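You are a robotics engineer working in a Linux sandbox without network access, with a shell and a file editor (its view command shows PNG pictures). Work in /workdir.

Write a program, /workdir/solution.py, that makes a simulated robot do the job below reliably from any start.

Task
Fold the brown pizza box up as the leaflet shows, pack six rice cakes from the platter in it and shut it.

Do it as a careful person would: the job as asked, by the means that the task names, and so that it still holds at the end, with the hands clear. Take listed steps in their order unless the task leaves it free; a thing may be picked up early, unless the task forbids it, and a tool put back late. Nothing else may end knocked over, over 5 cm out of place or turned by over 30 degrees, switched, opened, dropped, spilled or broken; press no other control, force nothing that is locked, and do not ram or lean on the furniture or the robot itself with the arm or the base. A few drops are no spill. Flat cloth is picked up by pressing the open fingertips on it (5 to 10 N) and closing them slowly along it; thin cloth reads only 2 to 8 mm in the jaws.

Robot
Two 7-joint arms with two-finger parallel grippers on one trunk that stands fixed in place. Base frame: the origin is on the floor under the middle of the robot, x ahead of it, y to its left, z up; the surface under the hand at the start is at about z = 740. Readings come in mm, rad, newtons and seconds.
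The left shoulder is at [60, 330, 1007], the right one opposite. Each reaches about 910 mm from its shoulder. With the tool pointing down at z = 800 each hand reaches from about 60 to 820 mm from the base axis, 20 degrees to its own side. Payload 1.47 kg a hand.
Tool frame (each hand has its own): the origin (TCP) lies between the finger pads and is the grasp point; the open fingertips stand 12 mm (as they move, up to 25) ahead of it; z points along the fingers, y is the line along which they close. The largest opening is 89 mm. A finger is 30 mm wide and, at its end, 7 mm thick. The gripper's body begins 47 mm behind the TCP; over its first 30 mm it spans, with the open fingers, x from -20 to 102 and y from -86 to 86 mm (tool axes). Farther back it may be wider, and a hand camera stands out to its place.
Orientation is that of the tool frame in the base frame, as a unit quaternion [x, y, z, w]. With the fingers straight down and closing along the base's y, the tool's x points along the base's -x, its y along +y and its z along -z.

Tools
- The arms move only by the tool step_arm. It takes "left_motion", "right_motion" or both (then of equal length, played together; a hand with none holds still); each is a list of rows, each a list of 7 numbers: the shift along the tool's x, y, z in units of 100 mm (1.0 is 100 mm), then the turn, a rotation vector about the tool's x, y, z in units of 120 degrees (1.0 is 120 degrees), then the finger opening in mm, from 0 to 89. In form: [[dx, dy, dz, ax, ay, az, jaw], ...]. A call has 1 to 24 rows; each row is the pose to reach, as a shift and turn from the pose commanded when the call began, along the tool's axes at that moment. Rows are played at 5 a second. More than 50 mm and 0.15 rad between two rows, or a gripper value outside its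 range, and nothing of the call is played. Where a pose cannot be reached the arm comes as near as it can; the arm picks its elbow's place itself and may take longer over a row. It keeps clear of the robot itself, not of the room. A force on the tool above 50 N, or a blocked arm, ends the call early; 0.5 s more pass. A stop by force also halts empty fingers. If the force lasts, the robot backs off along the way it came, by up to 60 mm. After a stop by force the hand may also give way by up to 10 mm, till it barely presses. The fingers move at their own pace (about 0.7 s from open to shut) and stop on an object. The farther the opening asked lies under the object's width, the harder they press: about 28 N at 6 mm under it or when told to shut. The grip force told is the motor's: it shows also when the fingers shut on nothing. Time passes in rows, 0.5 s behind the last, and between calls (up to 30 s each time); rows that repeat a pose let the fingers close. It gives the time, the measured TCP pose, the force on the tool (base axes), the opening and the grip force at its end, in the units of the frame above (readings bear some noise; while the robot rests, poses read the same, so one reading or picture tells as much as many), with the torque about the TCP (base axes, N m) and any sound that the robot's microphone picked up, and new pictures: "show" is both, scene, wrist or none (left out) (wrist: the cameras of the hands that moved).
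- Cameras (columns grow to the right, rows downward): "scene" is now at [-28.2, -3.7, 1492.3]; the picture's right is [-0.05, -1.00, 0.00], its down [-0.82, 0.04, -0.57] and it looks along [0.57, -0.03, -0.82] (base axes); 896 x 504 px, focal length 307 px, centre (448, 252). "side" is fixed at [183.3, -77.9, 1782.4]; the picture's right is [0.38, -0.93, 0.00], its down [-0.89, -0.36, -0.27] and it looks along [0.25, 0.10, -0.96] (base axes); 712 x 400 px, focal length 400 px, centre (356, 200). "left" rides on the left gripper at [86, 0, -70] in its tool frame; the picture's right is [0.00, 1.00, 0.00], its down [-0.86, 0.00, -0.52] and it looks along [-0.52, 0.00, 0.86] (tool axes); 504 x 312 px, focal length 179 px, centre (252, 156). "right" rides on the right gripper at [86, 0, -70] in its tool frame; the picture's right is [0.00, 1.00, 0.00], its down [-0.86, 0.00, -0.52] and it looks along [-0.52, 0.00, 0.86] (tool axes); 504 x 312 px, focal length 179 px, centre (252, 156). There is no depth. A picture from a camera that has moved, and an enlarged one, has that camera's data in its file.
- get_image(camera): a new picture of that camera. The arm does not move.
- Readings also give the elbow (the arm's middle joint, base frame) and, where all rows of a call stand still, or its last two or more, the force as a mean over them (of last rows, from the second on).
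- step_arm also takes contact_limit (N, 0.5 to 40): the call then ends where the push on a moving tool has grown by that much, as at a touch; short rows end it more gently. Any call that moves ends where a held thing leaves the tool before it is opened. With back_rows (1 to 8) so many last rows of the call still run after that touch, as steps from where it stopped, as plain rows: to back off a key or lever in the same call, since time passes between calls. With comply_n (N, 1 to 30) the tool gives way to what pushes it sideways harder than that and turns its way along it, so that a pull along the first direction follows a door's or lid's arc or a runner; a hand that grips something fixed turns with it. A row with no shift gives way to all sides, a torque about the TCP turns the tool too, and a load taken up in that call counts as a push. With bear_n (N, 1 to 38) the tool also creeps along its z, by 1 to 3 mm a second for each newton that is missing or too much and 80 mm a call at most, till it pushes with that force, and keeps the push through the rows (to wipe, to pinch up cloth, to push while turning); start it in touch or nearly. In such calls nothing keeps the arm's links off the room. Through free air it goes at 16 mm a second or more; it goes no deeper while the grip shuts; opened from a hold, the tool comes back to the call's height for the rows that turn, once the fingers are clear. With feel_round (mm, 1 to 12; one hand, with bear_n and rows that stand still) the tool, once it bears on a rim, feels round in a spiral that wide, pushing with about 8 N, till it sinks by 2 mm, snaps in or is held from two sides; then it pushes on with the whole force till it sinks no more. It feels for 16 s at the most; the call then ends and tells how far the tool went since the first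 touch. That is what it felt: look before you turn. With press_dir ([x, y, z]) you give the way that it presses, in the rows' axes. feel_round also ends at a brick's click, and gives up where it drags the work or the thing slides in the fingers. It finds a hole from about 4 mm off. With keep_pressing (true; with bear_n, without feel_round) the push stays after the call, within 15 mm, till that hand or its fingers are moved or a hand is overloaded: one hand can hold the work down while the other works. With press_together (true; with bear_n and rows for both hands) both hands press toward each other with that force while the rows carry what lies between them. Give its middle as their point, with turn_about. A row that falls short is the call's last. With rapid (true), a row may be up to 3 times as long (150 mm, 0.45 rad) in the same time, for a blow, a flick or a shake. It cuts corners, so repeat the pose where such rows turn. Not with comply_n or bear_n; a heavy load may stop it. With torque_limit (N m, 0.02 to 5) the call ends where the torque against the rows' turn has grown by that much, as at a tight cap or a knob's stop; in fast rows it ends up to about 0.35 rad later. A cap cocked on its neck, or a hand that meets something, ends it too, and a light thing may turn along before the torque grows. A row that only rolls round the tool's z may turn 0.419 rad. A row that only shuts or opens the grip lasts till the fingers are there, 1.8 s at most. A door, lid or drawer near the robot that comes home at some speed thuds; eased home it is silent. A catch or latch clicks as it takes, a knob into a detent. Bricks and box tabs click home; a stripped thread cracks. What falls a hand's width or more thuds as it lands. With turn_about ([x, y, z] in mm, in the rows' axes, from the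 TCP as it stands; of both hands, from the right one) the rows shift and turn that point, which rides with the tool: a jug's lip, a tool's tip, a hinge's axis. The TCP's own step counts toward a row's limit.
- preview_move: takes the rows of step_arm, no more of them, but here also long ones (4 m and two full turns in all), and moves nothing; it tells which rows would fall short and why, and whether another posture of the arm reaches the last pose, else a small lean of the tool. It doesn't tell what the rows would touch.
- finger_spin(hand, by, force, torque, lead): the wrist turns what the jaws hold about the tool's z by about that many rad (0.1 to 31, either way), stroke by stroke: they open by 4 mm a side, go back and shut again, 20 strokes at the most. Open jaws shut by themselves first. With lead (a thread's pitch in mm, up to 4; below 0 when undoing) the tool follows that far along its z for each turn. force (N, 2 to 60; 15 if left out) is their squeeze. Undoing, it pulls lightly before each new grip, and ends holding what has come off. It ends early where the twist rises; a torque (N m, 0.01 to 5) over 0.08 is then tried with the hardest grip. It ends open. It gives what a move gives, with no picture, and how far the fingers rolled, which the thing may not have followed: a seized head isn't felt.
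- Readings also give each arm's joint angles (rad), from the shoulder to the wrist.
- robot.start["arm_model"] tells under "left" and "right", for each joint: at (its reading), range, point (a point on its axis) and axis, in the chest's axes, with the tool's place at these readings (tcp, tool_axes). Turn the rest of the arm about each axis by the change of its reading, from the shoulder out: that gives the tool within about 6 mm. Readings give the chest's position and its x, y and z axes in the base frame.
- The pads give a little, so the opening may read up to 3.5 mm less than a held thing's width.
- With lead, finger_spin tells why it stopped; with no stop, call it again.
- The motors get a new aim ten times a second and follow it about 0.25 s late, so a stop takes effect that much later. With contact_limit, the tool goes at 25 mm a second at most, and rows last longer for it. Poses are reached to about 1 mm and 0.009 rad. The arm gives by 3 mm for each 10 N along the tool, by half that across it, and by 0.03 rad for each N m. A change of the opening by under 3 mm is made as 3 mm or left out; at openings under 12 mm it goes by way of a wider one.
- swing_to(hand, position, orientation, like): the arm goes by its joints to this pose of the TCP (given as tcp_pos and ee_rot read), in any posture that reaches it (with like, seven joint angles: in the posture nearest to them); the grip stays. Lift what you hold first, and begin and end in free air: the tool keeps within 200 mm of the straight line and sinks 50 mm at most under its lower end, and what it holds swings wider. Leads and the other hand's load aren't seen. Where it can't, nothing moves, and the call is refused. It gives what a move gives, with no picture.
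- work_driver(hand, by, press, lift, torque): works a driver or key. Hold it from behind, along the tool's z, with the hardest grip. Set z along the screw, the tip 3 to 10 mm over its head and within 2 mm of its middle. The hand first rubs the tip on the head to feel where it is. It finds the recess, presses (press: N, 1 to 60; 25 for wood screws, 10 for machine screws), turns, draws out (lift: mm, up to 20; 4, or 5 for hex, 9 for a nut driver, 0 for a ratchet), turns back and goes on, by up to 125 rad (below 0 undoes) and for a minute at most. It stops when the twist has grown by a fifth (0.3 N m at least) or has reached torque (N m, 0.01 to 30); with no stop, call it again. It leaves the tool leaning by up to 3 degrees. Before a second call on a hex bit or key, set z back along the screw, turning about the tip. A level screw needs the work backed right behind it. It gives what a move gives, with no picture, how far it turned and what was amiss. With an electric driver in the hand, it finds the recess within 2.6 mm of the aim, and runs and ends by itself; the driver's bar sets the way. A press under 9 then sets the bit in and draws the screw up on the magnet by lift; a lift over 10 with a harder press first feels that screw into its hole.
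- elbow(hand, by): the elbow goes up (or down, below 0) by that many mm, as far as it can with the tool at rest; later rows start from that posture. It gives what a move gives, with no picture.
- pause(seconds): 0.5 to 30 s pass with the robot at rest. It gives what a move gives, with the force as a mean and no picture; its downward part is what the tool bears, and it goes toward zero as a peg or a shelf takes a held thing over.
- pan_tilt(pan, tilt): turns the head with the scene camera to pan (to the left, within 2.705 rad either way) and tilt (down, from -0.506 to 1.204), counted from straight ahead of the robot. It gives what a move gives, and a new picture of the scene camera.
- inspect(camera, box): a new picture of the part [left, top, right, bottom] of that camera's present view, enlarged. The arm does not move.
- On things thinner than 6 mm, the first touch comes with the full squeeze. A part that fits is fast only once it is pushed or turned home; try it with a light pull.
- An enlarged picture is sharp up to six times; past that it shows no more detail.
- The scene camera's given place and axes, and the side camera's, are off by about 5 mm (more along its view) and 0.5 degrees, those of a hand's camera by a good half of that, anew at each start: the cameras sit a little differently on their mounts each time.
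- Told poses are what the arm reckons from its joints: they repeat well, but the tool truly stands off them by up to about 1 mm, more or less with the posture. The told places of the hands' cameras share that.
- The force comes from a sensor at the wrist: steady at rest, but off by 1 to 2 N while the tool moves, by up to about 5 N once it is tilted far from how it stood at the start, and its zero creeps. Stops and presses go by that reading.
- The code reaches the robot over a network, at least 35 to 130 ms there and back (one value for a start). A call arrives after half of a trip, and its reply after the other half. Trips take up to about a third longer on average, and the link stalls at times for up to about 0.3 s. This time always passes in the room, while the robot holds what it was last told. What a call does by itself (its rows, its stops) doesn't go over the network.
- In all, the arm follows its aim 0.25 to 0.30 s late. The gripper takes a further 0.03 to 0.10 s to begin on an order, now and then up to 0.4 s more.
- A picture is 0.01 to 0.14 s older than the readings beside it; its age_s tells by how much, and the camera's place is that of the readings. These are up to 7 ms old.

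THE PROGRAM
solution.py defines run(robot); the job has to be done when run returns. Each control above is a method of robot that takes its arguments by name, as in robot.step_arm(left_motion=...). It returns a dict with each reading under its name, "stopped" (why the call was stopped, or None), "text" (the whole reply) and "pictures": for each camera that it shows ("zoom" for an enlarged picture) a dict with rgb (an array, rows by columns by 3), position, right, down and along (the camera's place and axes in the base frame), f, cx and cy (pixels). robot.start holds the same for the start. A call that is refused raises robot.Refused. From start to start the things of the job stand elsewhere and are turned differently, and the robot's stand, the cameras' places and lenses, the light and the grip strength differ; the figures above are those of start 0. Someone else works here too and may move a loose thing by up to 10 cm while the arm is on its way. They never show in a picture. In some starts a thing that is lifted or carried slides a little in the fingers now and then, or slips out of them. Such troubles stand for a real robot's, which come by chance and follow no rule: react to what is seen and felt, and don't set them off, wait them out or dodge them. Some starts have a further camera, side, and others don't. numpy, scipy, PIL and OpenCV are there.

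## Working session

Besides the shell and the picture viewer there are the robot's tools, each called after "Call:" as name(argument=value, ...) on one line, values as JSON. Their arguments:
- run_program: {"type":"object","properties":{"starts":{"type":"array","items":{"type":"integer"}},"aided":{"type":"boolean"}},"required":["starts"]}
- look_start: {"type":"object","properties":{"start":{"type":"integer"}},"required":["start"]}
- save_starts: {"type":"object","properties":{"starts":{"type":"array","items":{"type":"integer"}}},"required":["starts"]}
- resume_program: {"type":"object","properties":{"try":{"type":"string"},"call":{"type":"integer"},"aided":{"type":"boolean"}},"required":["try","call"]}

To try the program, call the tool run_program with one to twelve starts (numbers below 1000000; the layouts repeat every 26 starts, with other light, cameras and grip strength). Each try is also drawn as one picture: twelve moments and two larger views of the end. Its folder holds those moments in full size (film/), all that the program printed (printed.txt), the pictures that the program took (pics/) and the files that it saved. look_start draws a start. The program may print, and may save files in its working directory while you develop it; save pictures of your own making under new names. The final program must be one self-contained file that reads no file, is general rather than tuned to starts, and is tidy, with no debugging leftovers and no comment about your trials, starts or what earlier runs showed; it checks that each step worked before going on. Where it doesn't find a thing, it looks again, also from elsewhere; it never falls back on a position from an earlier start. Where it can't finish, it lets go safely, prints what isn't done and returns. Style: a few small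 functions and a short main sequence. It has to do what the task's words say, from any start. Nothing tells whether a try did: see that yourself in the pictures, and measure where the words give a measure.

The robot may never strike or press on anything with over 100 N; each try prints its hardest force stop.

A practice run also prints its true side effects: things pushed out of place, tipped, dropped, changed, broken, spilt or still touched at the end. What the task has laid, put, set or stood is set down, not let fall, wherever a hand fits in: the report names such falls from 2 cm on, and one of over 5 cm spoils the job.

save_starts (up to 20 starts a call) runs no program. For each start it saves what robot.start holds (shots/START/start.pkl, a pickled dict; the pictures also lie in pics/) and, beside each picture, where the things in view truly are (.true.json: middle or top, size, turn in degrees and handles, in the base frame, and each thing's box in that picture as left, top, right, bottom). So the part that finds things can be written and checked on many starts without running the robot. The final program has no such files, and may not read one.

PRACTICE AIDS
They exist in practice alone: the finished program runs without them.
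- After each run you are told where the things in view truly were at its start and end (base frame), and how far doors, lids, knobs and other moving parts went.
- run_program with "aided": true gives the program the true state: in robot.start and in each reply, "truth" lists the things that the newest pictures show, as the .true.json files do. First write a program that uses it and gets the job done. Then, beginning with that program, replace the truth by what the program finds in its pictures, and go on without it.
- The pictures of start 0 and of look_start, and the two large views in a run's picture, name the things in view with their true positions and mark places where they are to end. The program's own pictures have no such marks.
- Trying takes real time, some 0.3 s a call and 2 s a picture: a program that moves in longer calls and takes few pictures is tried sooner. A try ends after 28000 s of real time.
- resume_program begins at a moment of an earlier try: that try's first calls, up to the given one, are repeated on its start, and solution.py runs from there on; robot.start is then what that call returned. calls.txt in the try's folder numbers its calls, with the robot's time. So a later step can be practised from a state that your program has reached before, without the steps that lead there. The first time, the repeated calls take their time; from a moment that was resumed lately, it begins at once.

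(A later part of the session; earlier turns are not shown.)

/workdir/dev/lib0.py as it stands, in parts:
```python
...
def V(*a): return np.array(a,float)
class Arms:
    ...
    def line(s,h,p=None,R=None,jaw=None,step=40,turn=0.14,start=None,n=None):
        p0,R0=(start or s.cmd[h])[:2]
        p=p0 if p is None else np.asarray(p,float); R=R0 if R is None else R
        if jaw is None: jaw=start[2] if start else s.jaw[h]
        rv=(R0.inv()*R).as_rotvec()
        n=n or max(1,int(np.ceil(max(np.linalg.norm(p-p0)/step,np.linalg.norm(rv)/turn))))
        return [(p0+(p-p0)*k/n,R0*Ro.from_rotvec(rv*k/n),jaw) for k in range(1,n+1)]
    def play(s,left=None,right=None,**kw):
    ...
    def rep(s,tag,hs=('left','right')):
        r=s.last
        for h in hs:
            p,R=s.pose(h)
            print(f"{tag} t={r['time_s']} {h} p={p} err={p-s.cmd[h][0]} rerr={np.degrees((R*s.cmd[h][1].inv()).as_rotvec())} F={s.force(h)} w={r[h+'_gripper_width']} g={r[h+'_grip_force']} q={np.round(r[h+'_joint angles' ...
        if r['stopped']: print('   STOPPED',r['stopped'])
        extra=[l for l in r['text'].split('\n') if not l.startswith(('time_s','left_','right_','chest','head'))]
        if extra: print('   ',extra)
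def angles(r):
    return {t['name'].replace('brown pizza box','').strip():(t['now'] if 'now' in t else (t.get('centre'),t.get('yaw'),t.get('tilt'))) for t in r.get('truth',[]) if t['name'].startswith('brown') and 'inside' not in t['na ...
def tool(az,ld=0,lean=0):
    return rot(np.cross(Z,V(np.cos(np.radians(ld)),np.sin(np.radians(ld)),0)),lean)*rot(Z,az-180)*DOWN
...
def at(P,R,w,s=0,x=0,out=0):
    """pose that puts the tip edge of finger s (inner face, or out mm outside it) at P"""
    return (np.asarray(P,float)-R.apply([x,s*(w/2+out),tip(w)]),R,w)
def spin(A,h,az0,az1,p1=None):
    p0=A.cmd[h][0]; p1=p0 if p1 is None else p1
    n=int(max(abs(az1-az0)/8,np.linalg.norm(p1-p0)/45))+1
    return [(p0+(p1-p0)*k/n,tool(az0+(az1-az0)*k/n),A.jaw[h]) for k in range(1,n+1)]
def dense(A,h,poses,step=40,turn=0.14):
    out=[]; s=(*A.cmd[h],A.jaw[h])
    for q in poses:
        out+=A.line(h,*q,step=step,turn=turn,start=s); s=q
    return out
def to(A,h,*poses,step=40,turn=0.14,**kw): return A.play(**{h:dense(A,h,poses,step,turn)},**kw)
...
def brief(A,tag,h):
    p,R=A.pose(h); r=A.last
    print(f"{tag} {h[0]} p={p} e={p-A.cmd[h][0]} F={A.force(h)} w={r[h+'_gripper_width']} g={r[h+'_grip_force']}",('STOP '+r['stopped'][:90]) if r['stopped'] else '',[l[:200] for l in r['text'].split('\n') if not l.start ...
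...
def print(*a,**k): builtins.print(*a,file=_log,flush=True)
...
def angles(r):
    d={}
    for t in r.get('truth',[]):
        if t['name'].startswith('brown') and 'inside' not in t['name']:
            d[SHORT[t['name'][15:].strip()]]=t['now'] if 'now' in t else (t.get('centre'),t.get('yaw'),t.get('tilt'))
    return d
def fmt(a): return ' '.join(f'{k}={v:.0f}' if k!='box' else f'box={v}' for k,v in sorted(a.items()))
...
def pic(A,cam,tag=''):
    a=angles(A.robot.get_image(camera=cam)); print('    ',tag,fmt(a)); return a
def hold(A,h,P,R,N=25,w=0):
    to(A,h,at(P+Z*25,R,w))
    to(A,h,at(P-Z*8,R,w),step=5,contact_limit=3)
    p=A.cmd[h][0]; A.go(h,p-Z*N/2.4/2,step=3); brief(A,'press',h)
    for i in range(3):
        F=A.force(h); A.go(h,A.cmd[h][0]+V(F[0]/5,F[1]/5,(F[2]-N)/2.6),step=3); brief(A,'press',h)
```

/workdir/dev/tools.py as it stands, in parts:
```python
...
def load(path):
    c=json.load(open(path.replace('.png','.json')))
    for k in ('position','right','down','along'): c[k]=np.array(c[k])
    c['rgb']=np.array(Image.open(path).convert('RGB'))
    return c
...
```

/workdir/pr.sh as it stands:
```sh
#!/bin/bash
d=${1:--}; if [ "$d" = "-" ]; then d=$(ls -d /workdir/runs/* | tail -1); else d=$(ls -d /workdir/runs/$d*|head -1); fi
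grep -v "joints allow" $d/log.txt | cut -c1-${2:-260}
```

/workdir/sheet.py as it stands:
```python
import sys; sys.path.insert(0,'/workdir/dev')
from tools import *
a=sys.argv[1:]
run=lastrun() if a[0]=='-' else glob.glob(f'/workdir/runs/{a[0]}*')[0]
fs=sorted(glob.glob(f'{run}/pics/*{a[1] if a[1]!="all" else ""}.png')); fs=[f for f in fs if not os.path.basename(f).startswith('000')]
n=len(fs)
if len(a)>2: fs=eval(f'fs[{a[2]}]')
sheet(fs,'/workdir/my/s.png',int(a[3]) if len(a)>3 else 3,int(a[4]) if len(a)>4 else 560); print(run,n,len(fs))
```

```bash
cd /workdir; ./pr.sh - 110
```

```text
press l p=[488.6 196.2 768.1] e=[-0.2  0.4  5.1] F=[-4.8  1.4 12.1] w=0.0 g=22.8  
press l p=[488.6 196.3 767.7] e=[ 0.8  0.2 11.6] F=[-10.    2.5  27.4] w=0.0 g=23.0  
press l p=[488.6 196.3 767.7] e=[ 2.8 -0.3 12.6] F=[-6.7  1.7 25.8] w=0.0 g=23.2  
press l p=[488.6 196.3 767.6] e=[ 4.1 -0.6 14.1] F=[-4.8  0.  28.5] w=0.0 g=22.9  
narrow 3 2
down r p=[307.7 106.1 763.8] e=[-0.  -0.6 -0.7] F=[-0.4  0.3  0.4] w=0.0 g=23.0  
-134.60000000000002 r p=[312.8 106.4 764.3] e=[-1.3 -0.3 -0.2] F=[-4.3 -0.1  0.4] w=0.0 g=21.9  
  z2 r p=[312.7 106.3 765.3] e=[-1.5 -0.4 -1.2] F=[-2.7  1.  -0.9] w=0.0 g=22.5  
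  z4 r p=[313.  106.1 766.9] e=[-1.3 -0.6 -1.6] F=[-2.3  0.7 -1.6] w=0.0 g=22.2  
  z6 r p=[314.7 106.6 769.4] e=[ 0.2 -0.1 -1.1] F=[0. 0. 0.] w=0.0 g=22.8  
      BW=0 LID=-0 box=([465.0, 116.0, 741.0], 0.0, 0) fBE=0 fS=0 fW=0 nBE=0 nFE=0 nS=1
narrow 6 1.5
down r p=[310.1 105.7 764. ] e=[ 0.7 -0.3 -0.5] F=[-0.1 -0.2  0.5] w=0.0 g=23.2  
-134.60000000000002 r p=[313.5 105.5 763.9] e=[-2.3 -0.5 -0.6] F=[-6.7 -2.4  2. ] w=0.0 g=21.9  
  z1.5 r p=[313.6 105.5 764. ] e=[-2.2 -0.5 -2. ] F=[-6.1 -1.4  0. ] w=0.0 g=22.3  
  z3.0 r p=[314.  105.5 764.9] e=[-1.9 -0.5 -2.6] F=[-5.7 -1.  -0.7] w=0.0 g=21.7  
  z4.5 r p=[314.3 105.3 766.2] e=[-1.7 -0.7 -2.8] F=[-5.3 -0.9 -1.3] w=0.0 g=22.3  
  z6.0 r p=[314.4 105.3 767.8] e=[-1.8 -0.7 -2.7] F=[-4.  -0.7 -1.6] w=0.0 g=22.0  
  z7.5 r p=[314.5 105.1 769.3] e=[-1.9 -0.9 -2.7] F=[-4.  -0.2 -2.1] w=0.0 g=22.0  
  z9.0 r p=[317.7 105.9 772.9] e=[ 1.1 -0.1 -0.6] F=[ 0.4  0.1 -0.3] w=0.0 g=23.4  
      BW=0 LID=-0 box=([466.0, 116.0, 741.0], 0.0, 0) fBE=0 fS=0 fW=0 nBE=0 nFE=0 nS=1
narrow 4 7
down r p=[310.5 105.7 763.9] e=[ 0.1 -0.3 -0.6] F=[-0.1 -0.5  1.8] w=0.0 g=22.7  
-134.60000000000002 r p=[314.7 105.7 764.1] e=[-2.1 -0.3 -0.4] F=[-4.5 -0.6  3.9] w=0.0 g=22.0  
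  z7 r p=[315.  104.8 768.3] e=[-2.3 -1.2 -3.2] F=[-3.   0.  -1.6] w=0.0 g=22.4  
  z14 r p=[319.3 105.9 777.8] e=[ 0.5 -0.1 -0.7] F=[-0.1 -0.1  0.4] w=0.0 g=22.7  
      BW=0 LID=-0 box=([466.0, 116.0, 741.0], 0.0, 0) fBE=0 fS=0 fW=0 nBE=0 nFE=-0 nS=1
outer 3 7
down r p=[319.4 105.6 763.6] e=[-0.  -0.4 -0.7] F=[0.5 0.1 0.2] w=0.0 g=23.2  
-134.60000000000002 r p=[323.5 105.9 763.8] e=[-2.3 -0.1 -0.5] F=[-4.5 -1.2  3.4] w=0.0 g=22.3  
  z7 r p=[324.  105.3 768.1] e=[-2.3 -0.7 -3.2] F=[-2.8  0.8 -1.5] w=0.0 g=22.6  
  z14 r p=[328.4 105.6 777.8] e=[ 0.6 -0.4 -0.5] F=[ 0.  -0.1  0. ] w=0.0 g=22.5  
      BW=0 LID=-0 box=([467.0, 116.0, 741.0], 0.0, 0) fBE=0 fS=0 fW=0 nBE=0 nFE=-0 nS=1
outer 6 1.5
down r p=[320.9 106.  763.9] e=[ 0.5  0.  -0.4] F=[-0.2  0.2  0.5] w=0.0 g=22.8  
-133.40000000000003 r p=[324.2 106.4 763.8] e=[-3.8  0.4 -0.5] F=[-7.3 -1.4  4.6] w=0.0 g=22.6  
  z1.5 r p=[324.4 106.3 763.8] e=[-3.6  0.3 -2. ] F=[-6.   0.3  0.6] w=0.0 g=22.5  
  z3.0 r p=[324.5 106.3 764.6] e=[-3.6  0.3 -2.7] F=[-4.7  1.  -0.8] w=0.0 g=22.6  
  z4.5 r p=[324.6 106.  765.9] e=[-3.6  0.  -2.9] F=[-4.2  1.1 -1.3] w=0.0 g=22.5  
  z6.0 r p=[325.  105.6 767. ] e=[-3.4 -0.4 -3.3] F=[-4.   1.2 -1.6] w=0.0 g=22.8  
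  z7.5 r p=[325.2 105.3 768.1] e=[-3.4 -0.7 -3.7] F=[-3.9  0.4 -1.9] w=0.0 g=22.1  
  z9.0 r p=[325.5 105.1 769.4] e=[-3.3 -0.9 -3.9] F=[-3.9  0.3 -2.1] w=0.0 g=23.1  
  z10.5 r p=[329.5 105.7 773.3] e=[ 0.4 -0.3 -1.5] F=[ 0.2 -0.2 -0.1] w=0.0 g=22.9  
      BW=0 LID=-0 box=([468.0, 116.0, 741.0], 1.0, 0) fBE=0 fS=0 fW=0 nBE=0 nFE=-0 nS=0
inner 4 2
down r p=[349.5 106.  766. ] e=[0.4 0.  0.6] F=[-0.5 -1.3  3.6] w=50.0 g=0.5  
-133.40000000000003 r p=[353.8 106.8 765.7] e=[-2.9  0.8  0.3] F=[-5.  -0.7  2.9] w=50.8 g=3.0  
  z2 r p=[353.8 106.8 765.8] e=[-2.9  0.8 -1.6] F=[-4.6  0.6 -0.5] w=50.3 g=2.5  
  z4 r p=[353.9 106.7 767.3] e=[-2.9  0.7 -2.1] F=[-4.3  1.4 -0.8] w=50.3 g=2.1  
  z6 r p=[353.9 106.6 769.4] e=[-3.1  0.6 -2. ] F=[-3.7  1.2 -1.4] w=50.3 g=1.9  
  z8 r p=[354.2 106.5 770.5] e=[-3.1  0.5 -2.9] F=[-4.2  0.1 -1.6] w=50.3 g=2.1  
  z10 r p=[354.7 106.5 772.3] e=[-3.   0.5 -3.1] F=[-4.3 -0.3 -2. ] w=50.3 g=1.7  
  z12 r p=[358.5 106.2 776.9] e=[ 0.4  0.2 -0.5] F=[-0.4  0.   0.2] w=49.6 g=0.0  
      BW=0 FW=-0 LID=-0 box=([468.0, 116.0, 741.0], 1.0, 0) fBE=0 fS=0 nBE=0 nFE=-0 nS=0
```

```bash
cd /workdir; cat > dev/e7.py <<'EOF'
def run(robot):
    A=Arms(robot); A.cams=dict(robot.start['pictures'])
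    B=V(463.3,116.7,740)
    A.play(left=spin(A,'left',180,360,V(450,300,950)),right=spin(A,'right',180,0,V(420,-50,950)))
    R=tool(0)
    PL=B+V(0,200,3); PR=B+V(0,-80,3)
    A.play(left=dense(A,'left',[at(PL+Z*15,R,0)]),right=dense(A,'right',[at(PR+Z*15,R,0)]))
    A.play(left=dense(A,'left',[at(PL-Z*3,R,0)],5),right=dense(A,'right',[at(PR-Z*3,R,0)],5))
    brief(A,'press','left');brief(A,'press','right')
    for d in (10,35,70):
        A.play(left=dense(A,'left',[at(PL-Z*3-X*d,R,0)],8),right=dense(A,'right',[at(PR-Z*3-X*d,R,0)],8))
        brief(A,'drag','left');brief(A,'drag','right'); pic(A,'right')
    A.play(left=A.line('left',A.cmd['left'][0]+Z*90),right=A.line('right',A.cmd['right'][0]+Z*90))
    a=pic(A,'right'); B[:2]=a['box'][0][:2]
    if B[0]>415: return
    # seesaw
    v=40; R=tool(0)
    to(A,'right',at(B+V(-125,v,60),R,0,0,15),at(B+V(-120,v,6),R,0,0,15))
    for z in (0,-4,-8):
        to(A,'right',at(B+V(-120,v,z),R,0,0,15),step=3); brief(A,'see','right'); pic(A,'right')
    to(A,'right',at(B+V(-120,v,60),R,0,0,15),step=8)
    a=pic(A,'right'); B[:2]=a['box'][0][:2]
    v=-30
    to(A,'right',at(B+V(-150,v,60),R,0,0,15))
    hold(A,'left',B+V(20,70,3),tool(360,60,25),20)
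    R=tool(0,180,35)
    def face(th,r=40,R=R):
        t=np.radians(th)
        return at(B+V(-86.5-r*np.cos(t)-1.5*np.sin(t),v,1.5+r*np.sin(t)-1.5*np.cos(t)),R,0,0,15)
    to(A,'right',at(B+V(-150,v,10),R,0,0,15),at(B+V(-150,v,-18),R,0,0,15),face(-25)); A.rep('under',['right'])
    last=-25
    for th in (10,20,30,45,60,75,90,105,120,135):
        Rr=lambda t:tool(0,180,np.interp(t,[30,70],[35,0]))
        to(A,'right',*[face(t,40,Rr(t)) for t in np.linspace(last,th,8)],step=5); brief(A,f'th{th}','right')
        pic(A,'right',f'at{th}')
        last=th-40
        to(A,'right',*[face(t,40,Rr(t)) for t in np.linspace(th,last,8)],step=5); brief(A,f'  rel','right')
        pic(A,'right',f'rel{th}')
    robot.pause(seconds=20); pic(A,'right','later')
EOF
sed -i 's/^def pic(A,cam,tag=.*/def pic(A,cam,tag="",only=None):/' dev/lib0.py
cat dev/lib0.py dev/e7.py > solution.py
```

```text
(no output)
```

Call:
run_program(starts=[0], aided=true)

```text
start 0: the program ran to its end; ended at 112 s after 70 calls; force stops 0; side effects: gift box is still touched; picture: runs/012_start0/film.png
truly, at the start (base frame, mm): brown pizza box middle [463.0, 117.0, 741.0], turned 0.0 degrees; rice cake middle [500.0, -242.0, 758.0], turned -94.0 degrees; brown pizza box inside top [463.0, 118.0, 743.0], turned 0.0 degrees; rice cake middle [500.0, -168.0, 758.0], turned -94.0 degrees; rice cake middle [575.0, -168.0, 758.0], turned -89.0 degrees; rice cake middle [425.0, -242.0, 758.0], turned -87.0 degrees; rice cake middle [575.0, -242.0, 758.0], turned -89.0 degrees; rice cake middle [425.0, -168.0, 758.0], turned -87.0 degrees; brown pizza box left side middle [352.0, 117.0, 741.0], turned to 0.0 degrees (shut 90.0, open 0.0); platter middle [500.0, -205.0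, 746.0], turned -90.0 degrees; brown pizza box left front ear middle [352.0, -1.0, 741.0], turned to -0.0 degrees (shut 90.0, open 0.0); brown pizza box front wall middle [463.0, 0.0, 741.0], turned to -0.0 degrees (shut 90.0, open 0.0); brown pizza box wall top middle [463.0, -29.0, 741.0], turned to -0.0 degrees (shut 90.0, open 0.0); brown pizza box inner wall middle [463.0, -56.0, 741.0], turned to 0.0 degrees (shut 90.0, open 0.0); brown pizza box left back ear middle [352.0, 233.0, 741.0], turned to 0.0 degrees (shut 90.0, open 0.0); brown pizza box back wall middle [463.0, 233.0, 741.0], turned to -0.0 degrees (shut 90.0, open 0.0)
truly, at the end (base frame, mm): brown pizza box middle [421.0, 117.0, 741.0], turned 4.0 degrees; rice cake middle [500.0, -242.0, 758.0], turned -94.0 degrees; brown pizza box inside top [421.0, 119.0, 743.0], turned 4.0 degrees; rice cake middle [500.0, -168.0, 758.0], turned -94.0 degrees; rice cake middle [575.0, -168.0, 758.0], turned -89.0 degrees; rice cake middle [425.0, -242.0, 758.0], turned -87.0 degrees; rice cake middle [575.0, -242.0, 758.0], turned -89.0 degrees; rice cake middle [425.0, -168.0, 758.0], turned -87.0 degrees; brown pizza box back wall middle [412.0, 233.0, 741.0], turned to 0.0 degrees (shut 90.0, open 0.0); brown pizza box left side middle [312.0, 109.0, 753.0], turned to 27.4 degrees (shut 90.0, open 0.0); brown pizza box right back ear middle [523.0, 241.0, 742.0], turned to 1.3 degrees (shut 90.0, open 0.0); brown pizza box left front ear middle [321.0, -8.0, 753.0], turned to 0.1 degrees (shut 90.0, open 0.0); brown pizza box right side middle [532.0, 126.0, 742.0], turned to 0.1 degrees (shut 90.0, open 0.0); brown pizza box left back ear middle [304.0, 225.0, 754.0], turned to 1.3 degrees (shut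 90.0, open 0.0); brown pizza box lid middle [403.0, 345.0, 742.0], turned to -0.0 degrees (shut 90.0, open 0.0); brown pizza box front wall middle [430.0, 1.0, 742.0], turned to -0.0 degrees (shut 90.0, open 0.0)
truly, parts that move: brown pizza box left side turns from 90 (shut) to 0 (open) degrees: 0 at the start, -3.9 to 59.5 on the way, 27.4 at the end; brown pizza box left front ear turns from 90 (shut) to 0 (open) degrees: -0 at the start, -0 to 0.1 on the way, 0.1 at the end; brown pizza box front wall turns from 90 (shut) to 0 (open) degrees: -0 at the start, -0 to -0 on the way, -0 at the end; brown pizza box wall top turns from 90 (shut) to 0 (open) degrees: -0 at the start, -0 to -0 on the way, -0 at the end; brown pizza box inner wall turns from 90 (shut) to 0 (open) degrees: 0 at the start, 0 to 0 on the way, -0 at the end; brown pizza box left back ear turns from 90 (shut) to 0 (open) degrees: 0 at the start, 0 to 2.6 on the way, 1.3 at the end; brown pizza box back wall turns from 90 (shut) to 0 (open) degrees: -0 at the start, -0.9 to 4 on the way, 0 at the end; brown pizza box lid turns from 90 (shut) to 0 (open) degrees: 0 at the start, -0.1 to 0.6 on the way, -0 at the end
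```

```bash
cd /workdir; ./pr.sh - 200 | sed -E 's/ (BW|LID|FW|WT|IW|fBE|nBE|nFE|fFE|fW|nW|FL)=-?0\b//g'; python3 sheet.py - right ::2 4 400
```

```text
press l p=[462.9 316.8 766.9] e=[-0.4  0.1  2.7] F=[-2.9  0.1  7.5] w=0.0 g=21.9  
press r p=[464.1  36.4 766.5] e=[ 0.8 -0.3  2.3] F=[-0.5 -0.8  3.2] w=0.0 g=21.9  
drag l p=[455.8 317.3 767.3] e=[2.5 0.6 3.1] F=[2.1 0.1 4.6] w=0.0 g=22.1  
drag r p=[455.1  36.4 766.8] e=[ 1.8 -0.3  2.6] F=[ 0.9 -0.7  2.6] w=0.0 g=22.2  
      box=([457.0, 117.0, 741.0], 0.0, 0)
drag l p=[430.8 316.9 767. ] e=[2.5 0.2 2.8] F=[1.9 1.  4.9] w=0.0 g=22.5  
drag r p=[429.5  36.8 766.7] e=[1.2 0.1 2.5] F=[ 1.7 -0.6  3.7] w=0.0 g=22.3  
      box=([438.0, 117.0, 741.0], 0.0, 0)
drag l p=[395.2 317.  767. ] e=[1.9 0.3 2.8] F=[2.4 0.  4.9] w=0.0 g=21.7  
drag r p=[394.3  37.  766.8] e=[1.  0.3 2.6] F=[ 1.6 -2.   5.7] w=0.0 g=22.2  
      box=([411.0, 118.0, 741.0], 0.0, 0)
      box=([411.0, 118.0, 742.0], 1.0, 0)
see r p=[276.8 158.7 766.6] e=[0.8 0.7 2.4] F=[-0.7 -1.1  3.5] w=0.0 g=22.2  
      box=([411.0, 119.0, 742.0], 0.0, 0) nS=-0
see r p=[276.8 158.9 765.8] e=[0.8 0.9 5.6] F=[-2.4 -3.5  9.6] w=0.0 g=21.8  
      box=([411.0, 119.0, 746.0], 0.0, 2) nS=-2
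see r p=[276.1 159.4 760.1] e=[0.1 1.4 3.9] F=[-1.7 -1.3  6.3] w=0.0 g=22.8  
      BW=-1 LID=1 box=([385.0, 119.0, 811.0], 1.0, 38) nS=-4
      box=([412.0, 119.0, 742.0], 0.0, 0) nS=-1
press l p=[437.3 197.7 768.2] e=[0.1 0.1 2.9] F=[-3.6  0.8  8.8] w=0.0 g=22.5  
press l p=[437.3 197.8 767.9] e=[0.8 0.  6.9] F=[-5.6  1.5 17. ] w=0.0 g=22.6  
press l p=[437.3 197.8 767.8] e=[ 1.9 -0.3  7.9] F=[-5.2  1.6 19.1] w=0.0 g=22.7  
press l p=[437.3 197.9 767.7] e=[ 3.  -0.5  8.2] F=[-4.3  0.  20.4] w=0.0 g=22.9  
under t=31.9 right p=[263.1  89.  734.3] err=[-0.6  0.  -0.2] rerr=[-0.   0.1 -0.3] F=[-2.4 -0.9  0. ] w=0.0 g=22.5 q=[1.64, 0.47, -0.36, 2.3, -1.08, 0.49, 2.32]
th10 r p=[259.1  88.6 757.4] e=[-0.6 -0.4 -0.8] F=[-2.6 -2.  -3.7] w=0.0 g=22.2  
     at10 BW=2 box=([415.0, 118.0, 744.0], 1.0, 2) fBE=2 fS=0 nBE=1 nS=13
  rel r p=[266.3  89.3 731.7] e=[0.9 0.3 0.3] F=[-0.3 -0.4  0.1] w=0.0 g=22.3  
     rel10 box=([415.0, 118.0, 741.0], 1.0, 0) fBE=1 fS=0 nBE=1 nS=1
th20 r p=[260.6  87.8 763. ] e=[-0.6 -1.2 -2. ] F=[-3.1 -2.  -4.5] w=0.0 g=21.9  
     at20 BW=3 box=([416.0, 118.0, 747.0], 2.0, 3) fBE=3 fS=0 nBE=2 nS=15
  rel r p=[262.9  89.1 737.8] e=[0.6 0.1 0.2] F=[ 0.  -0.6  0.2] w=0.0 g=22.3  
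     rel20 box=([416.0, 118.0, 741.0], 1.0, 0) fBE=1 fS=0 nBE=1 nS=1
th30 r p=[262.4  88.  769.6] e=[-1.5 -1.  -1.8] F=[-4.2 -1.6 -3.8] w=0.0 g=22.2  
     at30 BW=4 box=([417.0, 117.0, 748.0], 2.0, 4) fBE=4 fS=0 nBE=3 nS=20
  rel r p=[260.6  89.4 744.1] e=[ 0.4  0.4 -0.2] F=[-0.3 -0.6  0.4] w=0.0 g=22.8  
     rel30 box=([417.0, 117.0, 741.0], 2.0, 0) fBE=1 fS=0 nBE=1 nS=6
th45 r p=[271.8  87.4 783.3] e=[-1.4 -1.6 -2.3] F=[-4.5 -2.4 -2.7] w=0.0 g=22.2  
     at45 BW=1 box=([419.0, 117.0, 743.0], 3.0, 1) fBE=1 fS=0 nBE=1 nS=37
  rel r p=[259.5  89.6 754.4] e=[ 0.1  0.6 -0.3] F=[-0.4 -0.7  0.4] w=0.0 g=22.7  
     rel45 box=([418.0, 118.0, 741.0], 2.0, 0) fBE=1 fS=0 nBE=1 nS=16
th60 r p=[283.9  87.4 796.3] e=[-1.8 -1.6 -0.7] F=[-5.7 -2.5 -0.7] w=0.0 g=22.0  
     at60 box=([420.0, 117.0, 741.0], 4.0, 0) fBE=1 fS=0 nBE=1 nS=50
  rel r p=[262.1  89.4 765.2] e=[0.9 0.4 0.2] F=[-0.1 -0.4 -0.1] w=0.0 g=22.9  
     rel60 box=([420.0, 117.0, 741.0], 4.0, 0) fBE=1 fS=0 nBE=1 nS=23
th75 r p=[294.6  89.5 805.6] e=[-4.1  0.5  1.7] F=[-8.3 -2.6  5.1] w=0.0 g=21.9  
     at75 box=([421.0, 117.0, 741.0], 4.0, 0) fBE=1 fS=0 nBE=1 nS=60
  rel r p=[266.9  89.  776.4] e=[0.3 0.  0. ] F=[-0.9 -0.7 -0.4] w=0.0 g=22.1  
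     rel75 box=([422.0, 117.0, 741.0], 4.0, 0) fBE=1 fS=0 nBE=1 nS=29
th90 r p=[309.   89.3 805.4] e=[ 0.   0.3 -0.3] F=[-0.1  0.2  0.1] w=0.0 g=22.8  
     at90 box=([421.0, 117.0, 741.0], 4.0, 0) fBE=1 fS=0 nBE=1 nS=27
  rel r p=[276.6  89.4 789.6] e=[-0.5  0.4 -0.1] F=[ 0.1 -0.4 -0.1] w=0.0 g=22.8  
     rel90 box=([421.0, 117.0, 741.0], 4.0, 0) fBE=1 fS=0 nBE=1 nS=27
th105 r p=[319.6  89.  804.7] e=[ 0.2  0.  -0. ] F=[ 0.2 -0.3 -0.2] w=0.0 g=22.2  
     at105 box=([421.0, 117.0, 741.0], 4.0, 0) fBE=1 fS=0 nBE=1 nS=27
  rel r p=[290.4  89.  800. ] e=[-0.   0.  -0.1] F=[-0.1 -0.1 -0.3] w=0.0 g=22.7  
     rel105 box=([421.0, 117.0, 741.0], 4.0, 0) fBE=1 fS=0 nBE=1 nS=27
th120 r p=[329.6  88.9 800.5] e=[ 0.4 -0.1 -0.6] F=[-0.1  0.3 -0.5] w=0.0 g=22.8  
     at120 box=([421.0, 117.0, 741.0], 4.0, 0) fBE=1 fS=0 nBE=1 nS=27
  rel r p=[302.5  88.9 804.8] e=[ 0.4 -0.1 -0. ] F=[ 0.1  0.1 -0.1] w=0.0 g=22.9  
     rel120 box=([421.0, 117.0, 741.0], 4.0, 0) fBE=1 fS=0 nBE=1 nS=27
th135 r p=[337.7  88.5 795.1] e=[-0.  -0.5  0.1] F=[-0.2 -0.4  0.2] w=0.0 g=22.7  
     at135 box=([421.0, 117.0, 741.0], 4.0, 0) fBE=1 fS=0 nBE=1 nS=27
  rel r p=[312.4  88.6 805.2] e=[-0.1 -0.4 -0.5] F=[-0.1 -0.5 -0.1] w=0.0 g=23.2  
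     rel135 box=([421.0, 117.0, 741.0], 4.0, 0) fBE=1 fS=0 nBE=1 nS=27
     later box=([421.0, 117.0, 741.0], 4.0, 0) fBE=1 fS=0 nBE=1 nS=27
/workdir/runs/012_start0 29 15
```

View /workdir/my/s.png

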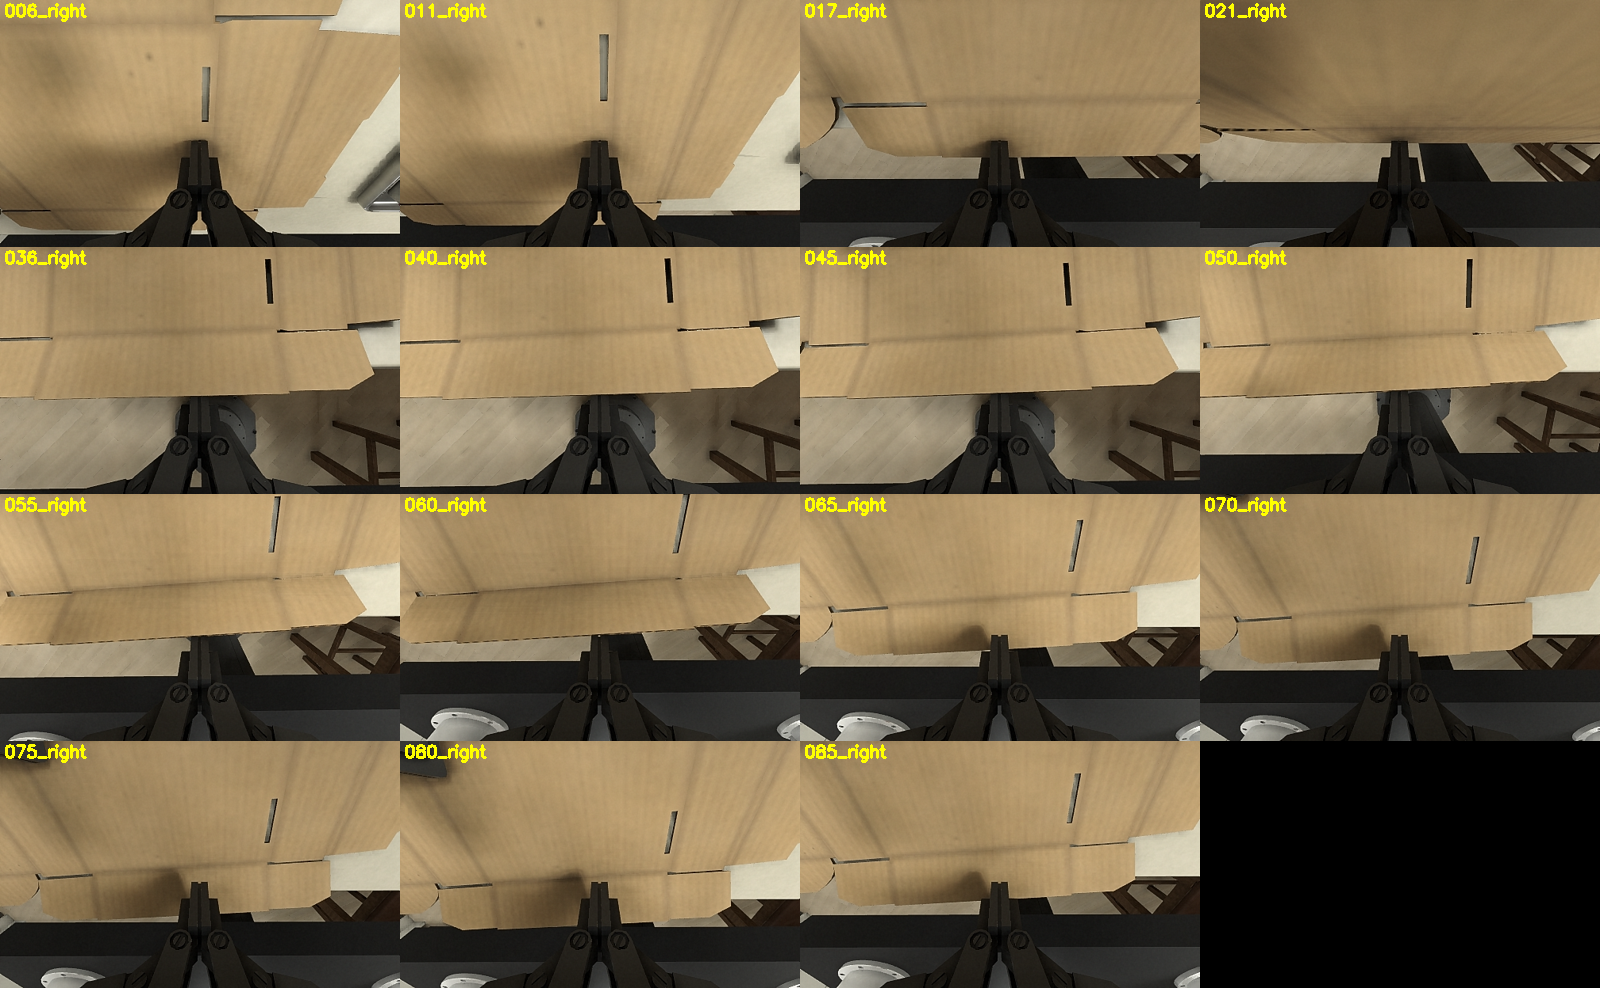

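Call:
save_starts(starts=[26,52,78])

```text
shots/26: start.pkl, pics/000_scene.true.json, pics/000_right.true.json, pics/000_left.true.json, pics/000_side.true.json
shots/52: start.pkl, pics/000_scene.true.json, pics/000_right.true.json, pics/000_left.true.json, pics/000_side.true.json
shots/78: start.pkl, pics/000_scene.true.json, pics/000_right.true.json, pics/000_left.true.json, pics/000_side.true.json
```

```bash
cd /workdir; python3 -c "
import mujoco; print(mujoco.__version__)
import pickle,json
for s in (0,26,52,78):
    st=pickle.load(open(f'shots/{s}/start.pkl','rb')); print(s,st['left_tcp_pos'],st['pictures']['scene']['f'],st['pictures']['scene']['position'],list(st['pictures']),[ (t['centre'],t['yaw']) for t in json.load(open(f'shots/{s}/pics/000_scene.true.json'))['things'][:2]])
"
```

```text
3.10.0
0 [386.9, 60.1, 1065.4] 306.8 [ -28.2   -3.7 1492.3] ['scene', 'right', 'left', 'side'] [([463.0, 117.0, 741.0], 0.0), ([500.0, -242.0, 758.0], -94.0)]
26 [385.6, 66.2, 1070.3] 383.7 [-2.8800e+01  1.1000e+00  1.4916e+03] ['scene', 'right', 'left', 'side'] [([463.0, 117.0, 741.0], 0.0), ([500.0, -242.0, 758.0], -94.0)]
52 [461.8, 30.2, 1014.7] 401.0 [ -30.9    6.7 1489.6] ['scene', 'right', 'left', 'side'] [([463.0, 117.0, 741.0], 0.0), ([500.0, -242.0, 758.0], -94.0)]
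78 [455.4, 83.6, 1028.6] 330.7 [ -31.2    9.9 1486.2] ['scene', 'right', 'left', 'side'] [([463.0, 117.0, 741.0], 0.0), ([500.0, -242.0, 758.0], -94.0)]
```

```bash
cd /workdir; cat >> dev/lib0.py <<'EOF'
def rspin(A,azl,pl,azr,pr,n=11):
    P={}
    for h,az,p1 in (('left',azl,pl),('right',azr,pr)):
        p0=A.cmd[h][0]; P[h]=[(p0+(p1-p0)*k/n,tool(180+(az-180)*k/n),0) for k in range(1,n+1)]
    A.play(**P,rapid=True)
def look(A,cam,tag,keys=None):
    a=angles(A.last if cam is None else A.robot.get_image(camera=cam)); print('    ',tag,fmt({k:v for k,v in a.items() if k=='box' or abs(v)>1.5})); return a
EOF
cat > dev/e8.py <<'EOF'
def run(robot):
    A=Arms(robot); A.cams=dict(robot.start['pictures'])
    var={307:0,384:1,401:2}[round(A.cams['scene']['f'])]
    B=V(463.3,116.7,740); R=tool(0)
    PL=B+V(0,200,3); PR=B+V(0,-80,3)
    rspin(A,360,PL+Z*60,0,PR+Z*60)
    A.play(left=dense(A,'left',[at(PL+Z*6,R,0)])+[at(PL-Z*4,R,0)]*2+[at(PL-Z*4-X*d,R,0) for d in range(15,100,15)]+[at(PL+Z*30-X*90,R,0)],
           right=dense(A,'right',[at(PR+Z*6,R,0)])+[at(PR-Z*4,R,0)]*2+[at(PR-Z*4-X*d,R,0) for d in range(15,100,15)]+[at(PR+Z*30-X*90,R,0)])
    a=look(A,'right','dragged'); B[:2]=a['box'][0][:2]
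    v=-20; RL=tool(360,70,30); H=B+V(-15,50,3)
    def face(th,s=15):
        lean=np.interp(th,[55,90],[35,0]); t=np.radians(th); g=np.radians(th if th>55 else 55)
        e=V(-86.5-50*np.cos(t)-1.5*np.sin(t),v,1.5+50*np.sin(t)-1.5*np.cos(t))
        return at(B+e-s*V(-np.cos(g),0,np.sin(g)),tool(0,180,lean),0,0,15)
    f0=face(0)
    A.play(left=dense(A,'left',[at(H+V(0,30,25),RL,0),at(H+Z*7,RL,0)]),right=dense(A,'right',[(f0[0]+V(-35,0,40),f0[1],0),(f0[0]+V(-25,0,-3),f0[1],0),(f0[0]+V(-4,0,0),f0[1],0)]))
    A.play(left=[at(H+Z*z-X*x,RL,0) for z,x in ((2,0),(-3,1.5),(-7,3),(-10,4))]); brief(A,'hold','left')
    last=0
    def fold(th,wait=0,back=None):
        nonlocal last
        A.play(right=[face(t) for t in np.r_[np.arange(last,th,8),th]]); brief(A,f'th{th}','right')
        a=look(A,'right',f'at{th}')
        if wait: A.last=robot.pause(seconds=wait); brief(A,f'wait','right')
        B[:2]=a['box'][0][:2]
        last=back or th*0.55-14
        A.play(right=[face(t) for t in np.r_[np.arange(th,last,-8),last]]); brief(A,f'rel','right')
        a=look(A,'right',f'rel{th}')
    if var==0:
        for th in (95,120,145,170): fold(th)
    if var==1:
        fold(95,6); fold(95); fold(120,3)
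    if var==2:
        fold(175)
        A.last=robot.pause(seconds=4); look(A,'right','later')
EOF
cat dev/lib0.py dev/e8.py > solution.py
```

```text
(no output)
```

Call:
run_program(starts=[0,26,52], aided=true)

```text
start 0: the program ran to its end; ended at 34 s after 21 calls; force stops 0; side effects: gift box is still touched; picture: runs/014_start0/film.png
truly, at the start (base frame, mm): brown pizza box middle [463.0, 117.0, 741.0], turned 0.0 degrees; rice cake middle [500.0, -242.0, 758.0], turned -94.0 degrees; brown pizza box inside top [463.0, 118.0, 743.0], turned 0.0 degrees; rice cake middle [500.0, -168.0, 758.0], turned -94.0 degrees; rice cake middle [575.0, -168.0, 758.0], turned -89.0 degrees; rice cake middle [425.0, -242.0, 758.0], turned -87.0 degrees; rice cake middle [575.0, -242.0, 758.0], turned -89.0 degrees; rice cake middle [425.0, -168.0, 758.0], turned -87.0 degrees; brown pizza box left side middle [352.0, 117.0, 741.0], turned to 0.0 degrees (shut 90.0, open 0.0); platter middle [500.0, -205.0, 746.0], turned -90.0 degrees; brown pizza box left front ear middle [352.0, -1.0, 741.0], turned to -0.0 degrees (shut 90.0, open 0.0); brown pizza box front wall middle [463.0, 0.0, 741.0], turned to -0.0 degrees (shut 90.0, open 0.0); brown pizza box wall top middle [463.0, -29.0, 741.0], turned to -0.0 degrees (shut 90.0, open 0.0); brown pizza box inner wall middle [463.0, -56.0, 741.0], turned to 0.0 degrees (shut 90.0, open 0.0); brown pizza box left back ear middle [352.0, 233.0, 741.0], turned to 0.0 degrees (shut 90.0, open 0.0); brown pizza box back wall middle [463.0, 233.0, 741.0], turned to -0.0 degrees (shut 90.0, open 0.0)
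truly, at the end (base frame, mm): brown pizza box middle [408.0, 118.0, 741.0], turned 1.0 degrees; rice cake middle [500.0, -242.0, 758.0], turned -94.0 degrees; brown pizza box inside top [407.0, 120.0, 743.0], turned 1.0 degrees; rice cake middle [500.0, -168.0, 758.0], turned -94.0 degrees; rice cake middle [575.0, -168.0, 758.0], turned -89.0 degrees; rice cake middle [425.0, -242.0, 758.0], turned -87.0 degrees; rice cake middle [575.0, -242.0, 758.0], turned -89.0 degrees; rice cake middle [425.0, -168.0, 758.0], turned -87.0 degrees; brown pizza box left side middle [317.0, 116.0, 766.0], turned to 81.1 degrees (shut 90.0, open 0.0); brown pizza box back wall middle [405.0, 235.0, 741.0], turned to 0.0 degrees (shut 90.0, open 0.0); brown pizza box left front ear middle [306.0, 2.0, 764.0], turned to -27.8 degrees (shut 90.0, open 0.0); brown pizza box left back ear middle [302.0, 229.0, 764.0], turned to -27.8 degrees (shut 90.0, open 0.0); brown pizza box right back ear middle [517.0, 236.0, 742.0], turned to 0.0 degrees (shut 90.0, open 0.0); brown pizza box right side middle [519.0, 120.0, 742.0], turned to 0.0 degrees (shut 90.0, open 0.0); brown pizza box front wall middle [410.0, 1.0, 741.0], turned to -0.0 degrees (shut 90.0, open 0.0); brown pizza box lid middle [403.0, 346.0, 741.0], turned to -0.0 degrees (shut 90.0, open 0.0)
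truly, parts that move: brown pizza box left side turns from 90 (shut) to 0 (open) degrees: 0 at the start, 0 to 150.1 on the way, 81.1 at the end; brown pizza box left front ear turns from 90 (shut) to 0 (open) degrees: -0 at the start, -36.9 to -0 on the way, -27.8 at the end; brown pizza box front wall turns from 90 (shut) to 0 (open) degrees: -0 at the start, -0 to -0 on the way, -0 at the end; brown pizza box wall top turns from 90 (shut) to 0 (open) degrees: -0 at the start, -0 to -0 on the way, 0 at the end; brown pizza box inner wall turns from 90 (shut) to 0 (open) degrees: 0 at the start, 0 to 0 on the way, 0 at the end; brown pizza box left back ear turns from 90 (shut) to 0 (open) degrees: 0 at the start, -36.9 to 0.1 on the way, -27.8 at the end; brown pizza box back wall turns from 90 (shut) to 0 (open) degrees: -0 at the start, -0 to -0 on the way, 0 at the end; brown pizza box lid turns from 90 (shut) to 0 (open) degrees: 0 at the start, 0 to 0 on the way, -0 at the end

start 26: the program ran to its end; ended at 33 s after 19 calls; force stops 0; side effects: none; picture: runs/014_start26/film.png
truly, at the start (base frame, mm): brown pizza box middle [463.0, 117.0, 741.0], turned 0.0 degrees; rice cake middle [500.0, -242.0, 758.0], turned -94.0 degrees; brown pizza box inside top [463.0, 118.0, 743.0], turned 0.0 degrees; rice cake middle [500.0, -168.0, 758.0], turned -94.0 degrees; rice cake middle [575.0, -168.0, 758.0], turned -89.0 degrees; rice cake middle [425.0, -242.0, 758.0], turned -87.0 degrees; rice cake middle [575.0, -242.0, 758.0], turned -89.0 degrees; rice cake middle [425.0, -168.0, 758.0], turned -87.0 degrees; rice bowl middle [420.0, -650.0, 768.0], turned 0.0 degrees; brown pizza box left side middle [352.0, 117.0,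 741.0], turned to 0.0 degrees (shut 90.0, open 0.0); brown pizza box left front ear middle [352.0, -1.0, 741.0], turned to -0.0 degrees (shut 90.0, open 0.0); brown pizza box front wall middle [463.0, 0.0, 741.0], turned to -0.0 degrees (shut 90.0, open 0.0); platter middle [500.0, -205.0, 746.0], turned -90.0 degrees; brown pizza box wall top middle [463.0, -29.0, 741.0], turned to -0.0 degrees (shut 90.0, open 0.0); chopstick middle [560.0, -670.0, 741.0], turned -90.0 degrees; chopstick middle [576.0, -670.0, 741.0], turned -90.0 degrees
truly, at the end (base frame, mm): brown pizza box middle [463.0, 117.0, 741.0], turned 0.0 degrees; rice cake middle [500.0, -242.0, 758.0], turned -94.0 degrees; brown pizza box inside top [463.0, 118.0, 743.0], turned 0.0 degrees; rice cake middle [500.0, -168.0, 758.0], turned -94.0 degrees; rice cake middle [575.0, -168.0, 758.0], turned -89.0 degrees; rice cake middle [425.0, -242.0, 758.0], turned -87.0 degrees; rice cake middle [575.0, -242.0, 758.0], turned -89.0 degrees; rice cake middle [425.0, -168.0, 758.0], turned -87.0 degrees; brown pizza box left side middle [352.0, 117.0, 741.0], turned to 0.0 degrees (shut 90.0, open 0.0); brown pizza box left back ear middle [352.0, 233.0, 741.0], turned to 0.0 degrees (shut 90.0, open 0.0); brown pizza box left front ear middle [352.0, -1.0, 741.0], turned to -0.0 degrees (shut 90.0, open 0.0); platter middle [500.0, -205.0, 746.0], turned -90.0 degrees; brown pizza box back wall middle [463.0, 233.0, 741.0], turned to -0.0 degrees (shut 90.0, open 0.0); brown pizza box left lid wing middle [362.0, 348.0, 741.0], turned to 0.0 degrees (shut 90.0, open 0.0); brown pizza box front wall middle [463.0, 0.0, 741.0], turned to -0.0 degrees (shut 90.0, open 0.0); brown pizza box wall top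 middle [463.0, -29.0, 741.0], turned to -0.0 degrees (shut 90.0, open 0.0)
truly, parts that move: brown pizza box left side turns from 90 (shut) to 0 (open) degrees: 0 at the start, 0 to 0 on the way, 0 at the end; brown pizza box left front ear turns from 90 (shut) to 0 (open) degrees: -0 at the start, -0 to -0 on the way, -0 at the end; brown pizza box front wall turns from 90 (shut) to 0 (open) degrees: -0 at the start, -0 to -0 on the way, -0 at the end; brown pizza box wall top turns from 90 (shut) to 0 (open) degrees: -0 at the start, -0 to -0 on the way, -0 at the end; brown pizza box back wall turns from 90 (shut) to 0 (open) degrees: -0 at the start, -0 to -0 on the way, -0 at the end; brown pizza box left back ear turns from 90 (shut) to 0 (open) degrees: 0 at the start, 0 to 0 on the way, 0 at the end; brown pizza box right side turns from 90 (shut) to 0 (open) degrees: 0 at the start, 0 to 0 on the way, 0 at the end; brown pizza box right back ear turns from 90 (shut) to 0 (open) degrees: 0 at the start, 0 to 0 on the way, 0 at the end

start 52: the program ran to its end; ended at 20 s after 11 calls; force stops 0; side effects: none; picture: runs/014_start52/film.png
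truly, at the start (base frame, mm): brown pizza box middle [463.0, 117.0, 741.0], turned 0.0 degrees; rice cake middle [500.0, -242.0, 758.0], turned -94.0 degrees; brown pizza box inside top [463.0, 118.0, 743.0], turned 0.0 degrees; rice cake middle [500.0, -168.0, 758.0], turned -94.0 degrees; rice cake middle [575.0, -168.0, 758.0], turned -89.0 degrees; rice cake middle [425.0, -242.0, 758.0], turned -87.0 degrees; rice cake middle [575.0, -242.0, 758.0], turned -89.0 degrees; rice cake middle [425.0, -168.0, 758.0], turned -87.0 degrees; brown pizza box front wall middle [463.0, 0.0, 741.0], turned to -0.0 degrees (shut 90.0, open 0.0); brown pizza box wall top middle [463.0, -29.0, 741.0], turned to -0.0 degrees (shut 90.0, open 0.0); brown pizza box inner wall middle [463.0, -56.0, 741.0], turned to 0.0 degrees (shut 90.0, open 0.0); brown pizza box left front ear middle [352.0, -1.0, 741.0], turned to -0.0 degrees (shut 90.0, open 0.0); brown pizza box right front ear middle [575.0, -1.0, 741.0], turned to -0.0 degrees (shut 90.0, open 0.0); brown pizza box left side middle [352.0, 117.0, 741.0], turned to 0.0 degrees (shut 90.0, open 0.0); brown pizza box right side middle [575.0, 117.0, 741.0], turned to 0.0 degrees (shut 90.0, open 0.0); platter middle [500.0, -205.0, 746.0], turned -90.0 degrees
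truly, at the end (base frame, mm): brown pizza box middle [463.0, 117.0, 741.0], turned 0.0 degrees; rice cake middle [500.0, -242.0, 758.0], turned -94.0 degrees; brown pizza box inside top [463.0, 118.0, 743.0], turned 0.0 degrees; rice cake middle [500.0, -168.0, 758.0], turned -94.0 degrees; rice cake middle [575.0, -168.0, 758.0], turned -89.0 degrees; rice cake middle [425.0, -242.0, 758.0], turned -87.0 degrees; rice cake middle [575.0, -242.0, 758.0], turned -89.0 degrees; rice cake middle [425.0, -168.0, 758.0], turned -87.0 degrees; brown pizza box left side middle [352.0, 117.0, 741.0], turned to 0.0 degrees (shut 90.0, open 0.0); brown pizza box left back ear middle [352.0, 233.0, 741.0], turned to 0.0 degrees (shut 90.0, open 0.0); brown pizza box left front ear middle [352.0, -1.0, 741.0], turned to -0.0 degrees (shut 90.0, open 0.0); brown pizza box back wall middle [463.0, 233.0, 741.0], turned to -0.0 degrees (shut 90.0, open 0.0); brown pizza box front wall middle [463.0, 0.0, 741.0], turned to -0.0 degrees (shut 90.0, open 0.0); platter middle [500.0, -205.0, 746.0], turned -90.0 degrees; brown pizza box wall top middle [463.0, -29.0, 741.0], turned to -0.0 degrees (shut 90.0, open 0.0); brown pizza box left lid wing middle [362.0, 348.0, 741.0], turned to 0.0 degrees (shut 90.0, open 0.0)
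truly, parts that move: brown pizza box front wall turns from 90 (shut) to 0 (open) degrees: -0 at the start, -0 to -0 on the way, -0 at the end; brown pizza box wall top turns from 90 (shut) to 0 (open) degrees: -0 at the start, -0 to -0 on the way, -0 at the end; brown pizza box inner wall turns from 90 (shut) to 0 (open) degrees: 0 at the start, 0 to 0 on the way, 0 at the end; brown pizza box left front ear turns from 90 (shut) to 0 (open) degrees: -0 at the start, -0 to -0 on the way, -0 at the end; brown pizza box right front ear turns from 90 (shut) to 0 (open) degrees: -0 at the start, -0 to -0 on the way, -0 at the end; brown pizza box left side turns from 90 (shut) to 0 (open) degrees: 0 at the start, 0 to 0 on the way, 0 at the end; brown pizza box right side turns from 90 (shut) to 0 (open) degrees: 0 at the start, 0 to 0 on the way, 0 at the end; brown pizza box back wall turns from 90 (shut) to 0 (open) degrees: -0 at the start, -0 to -0 on the way, -0 at the end
```

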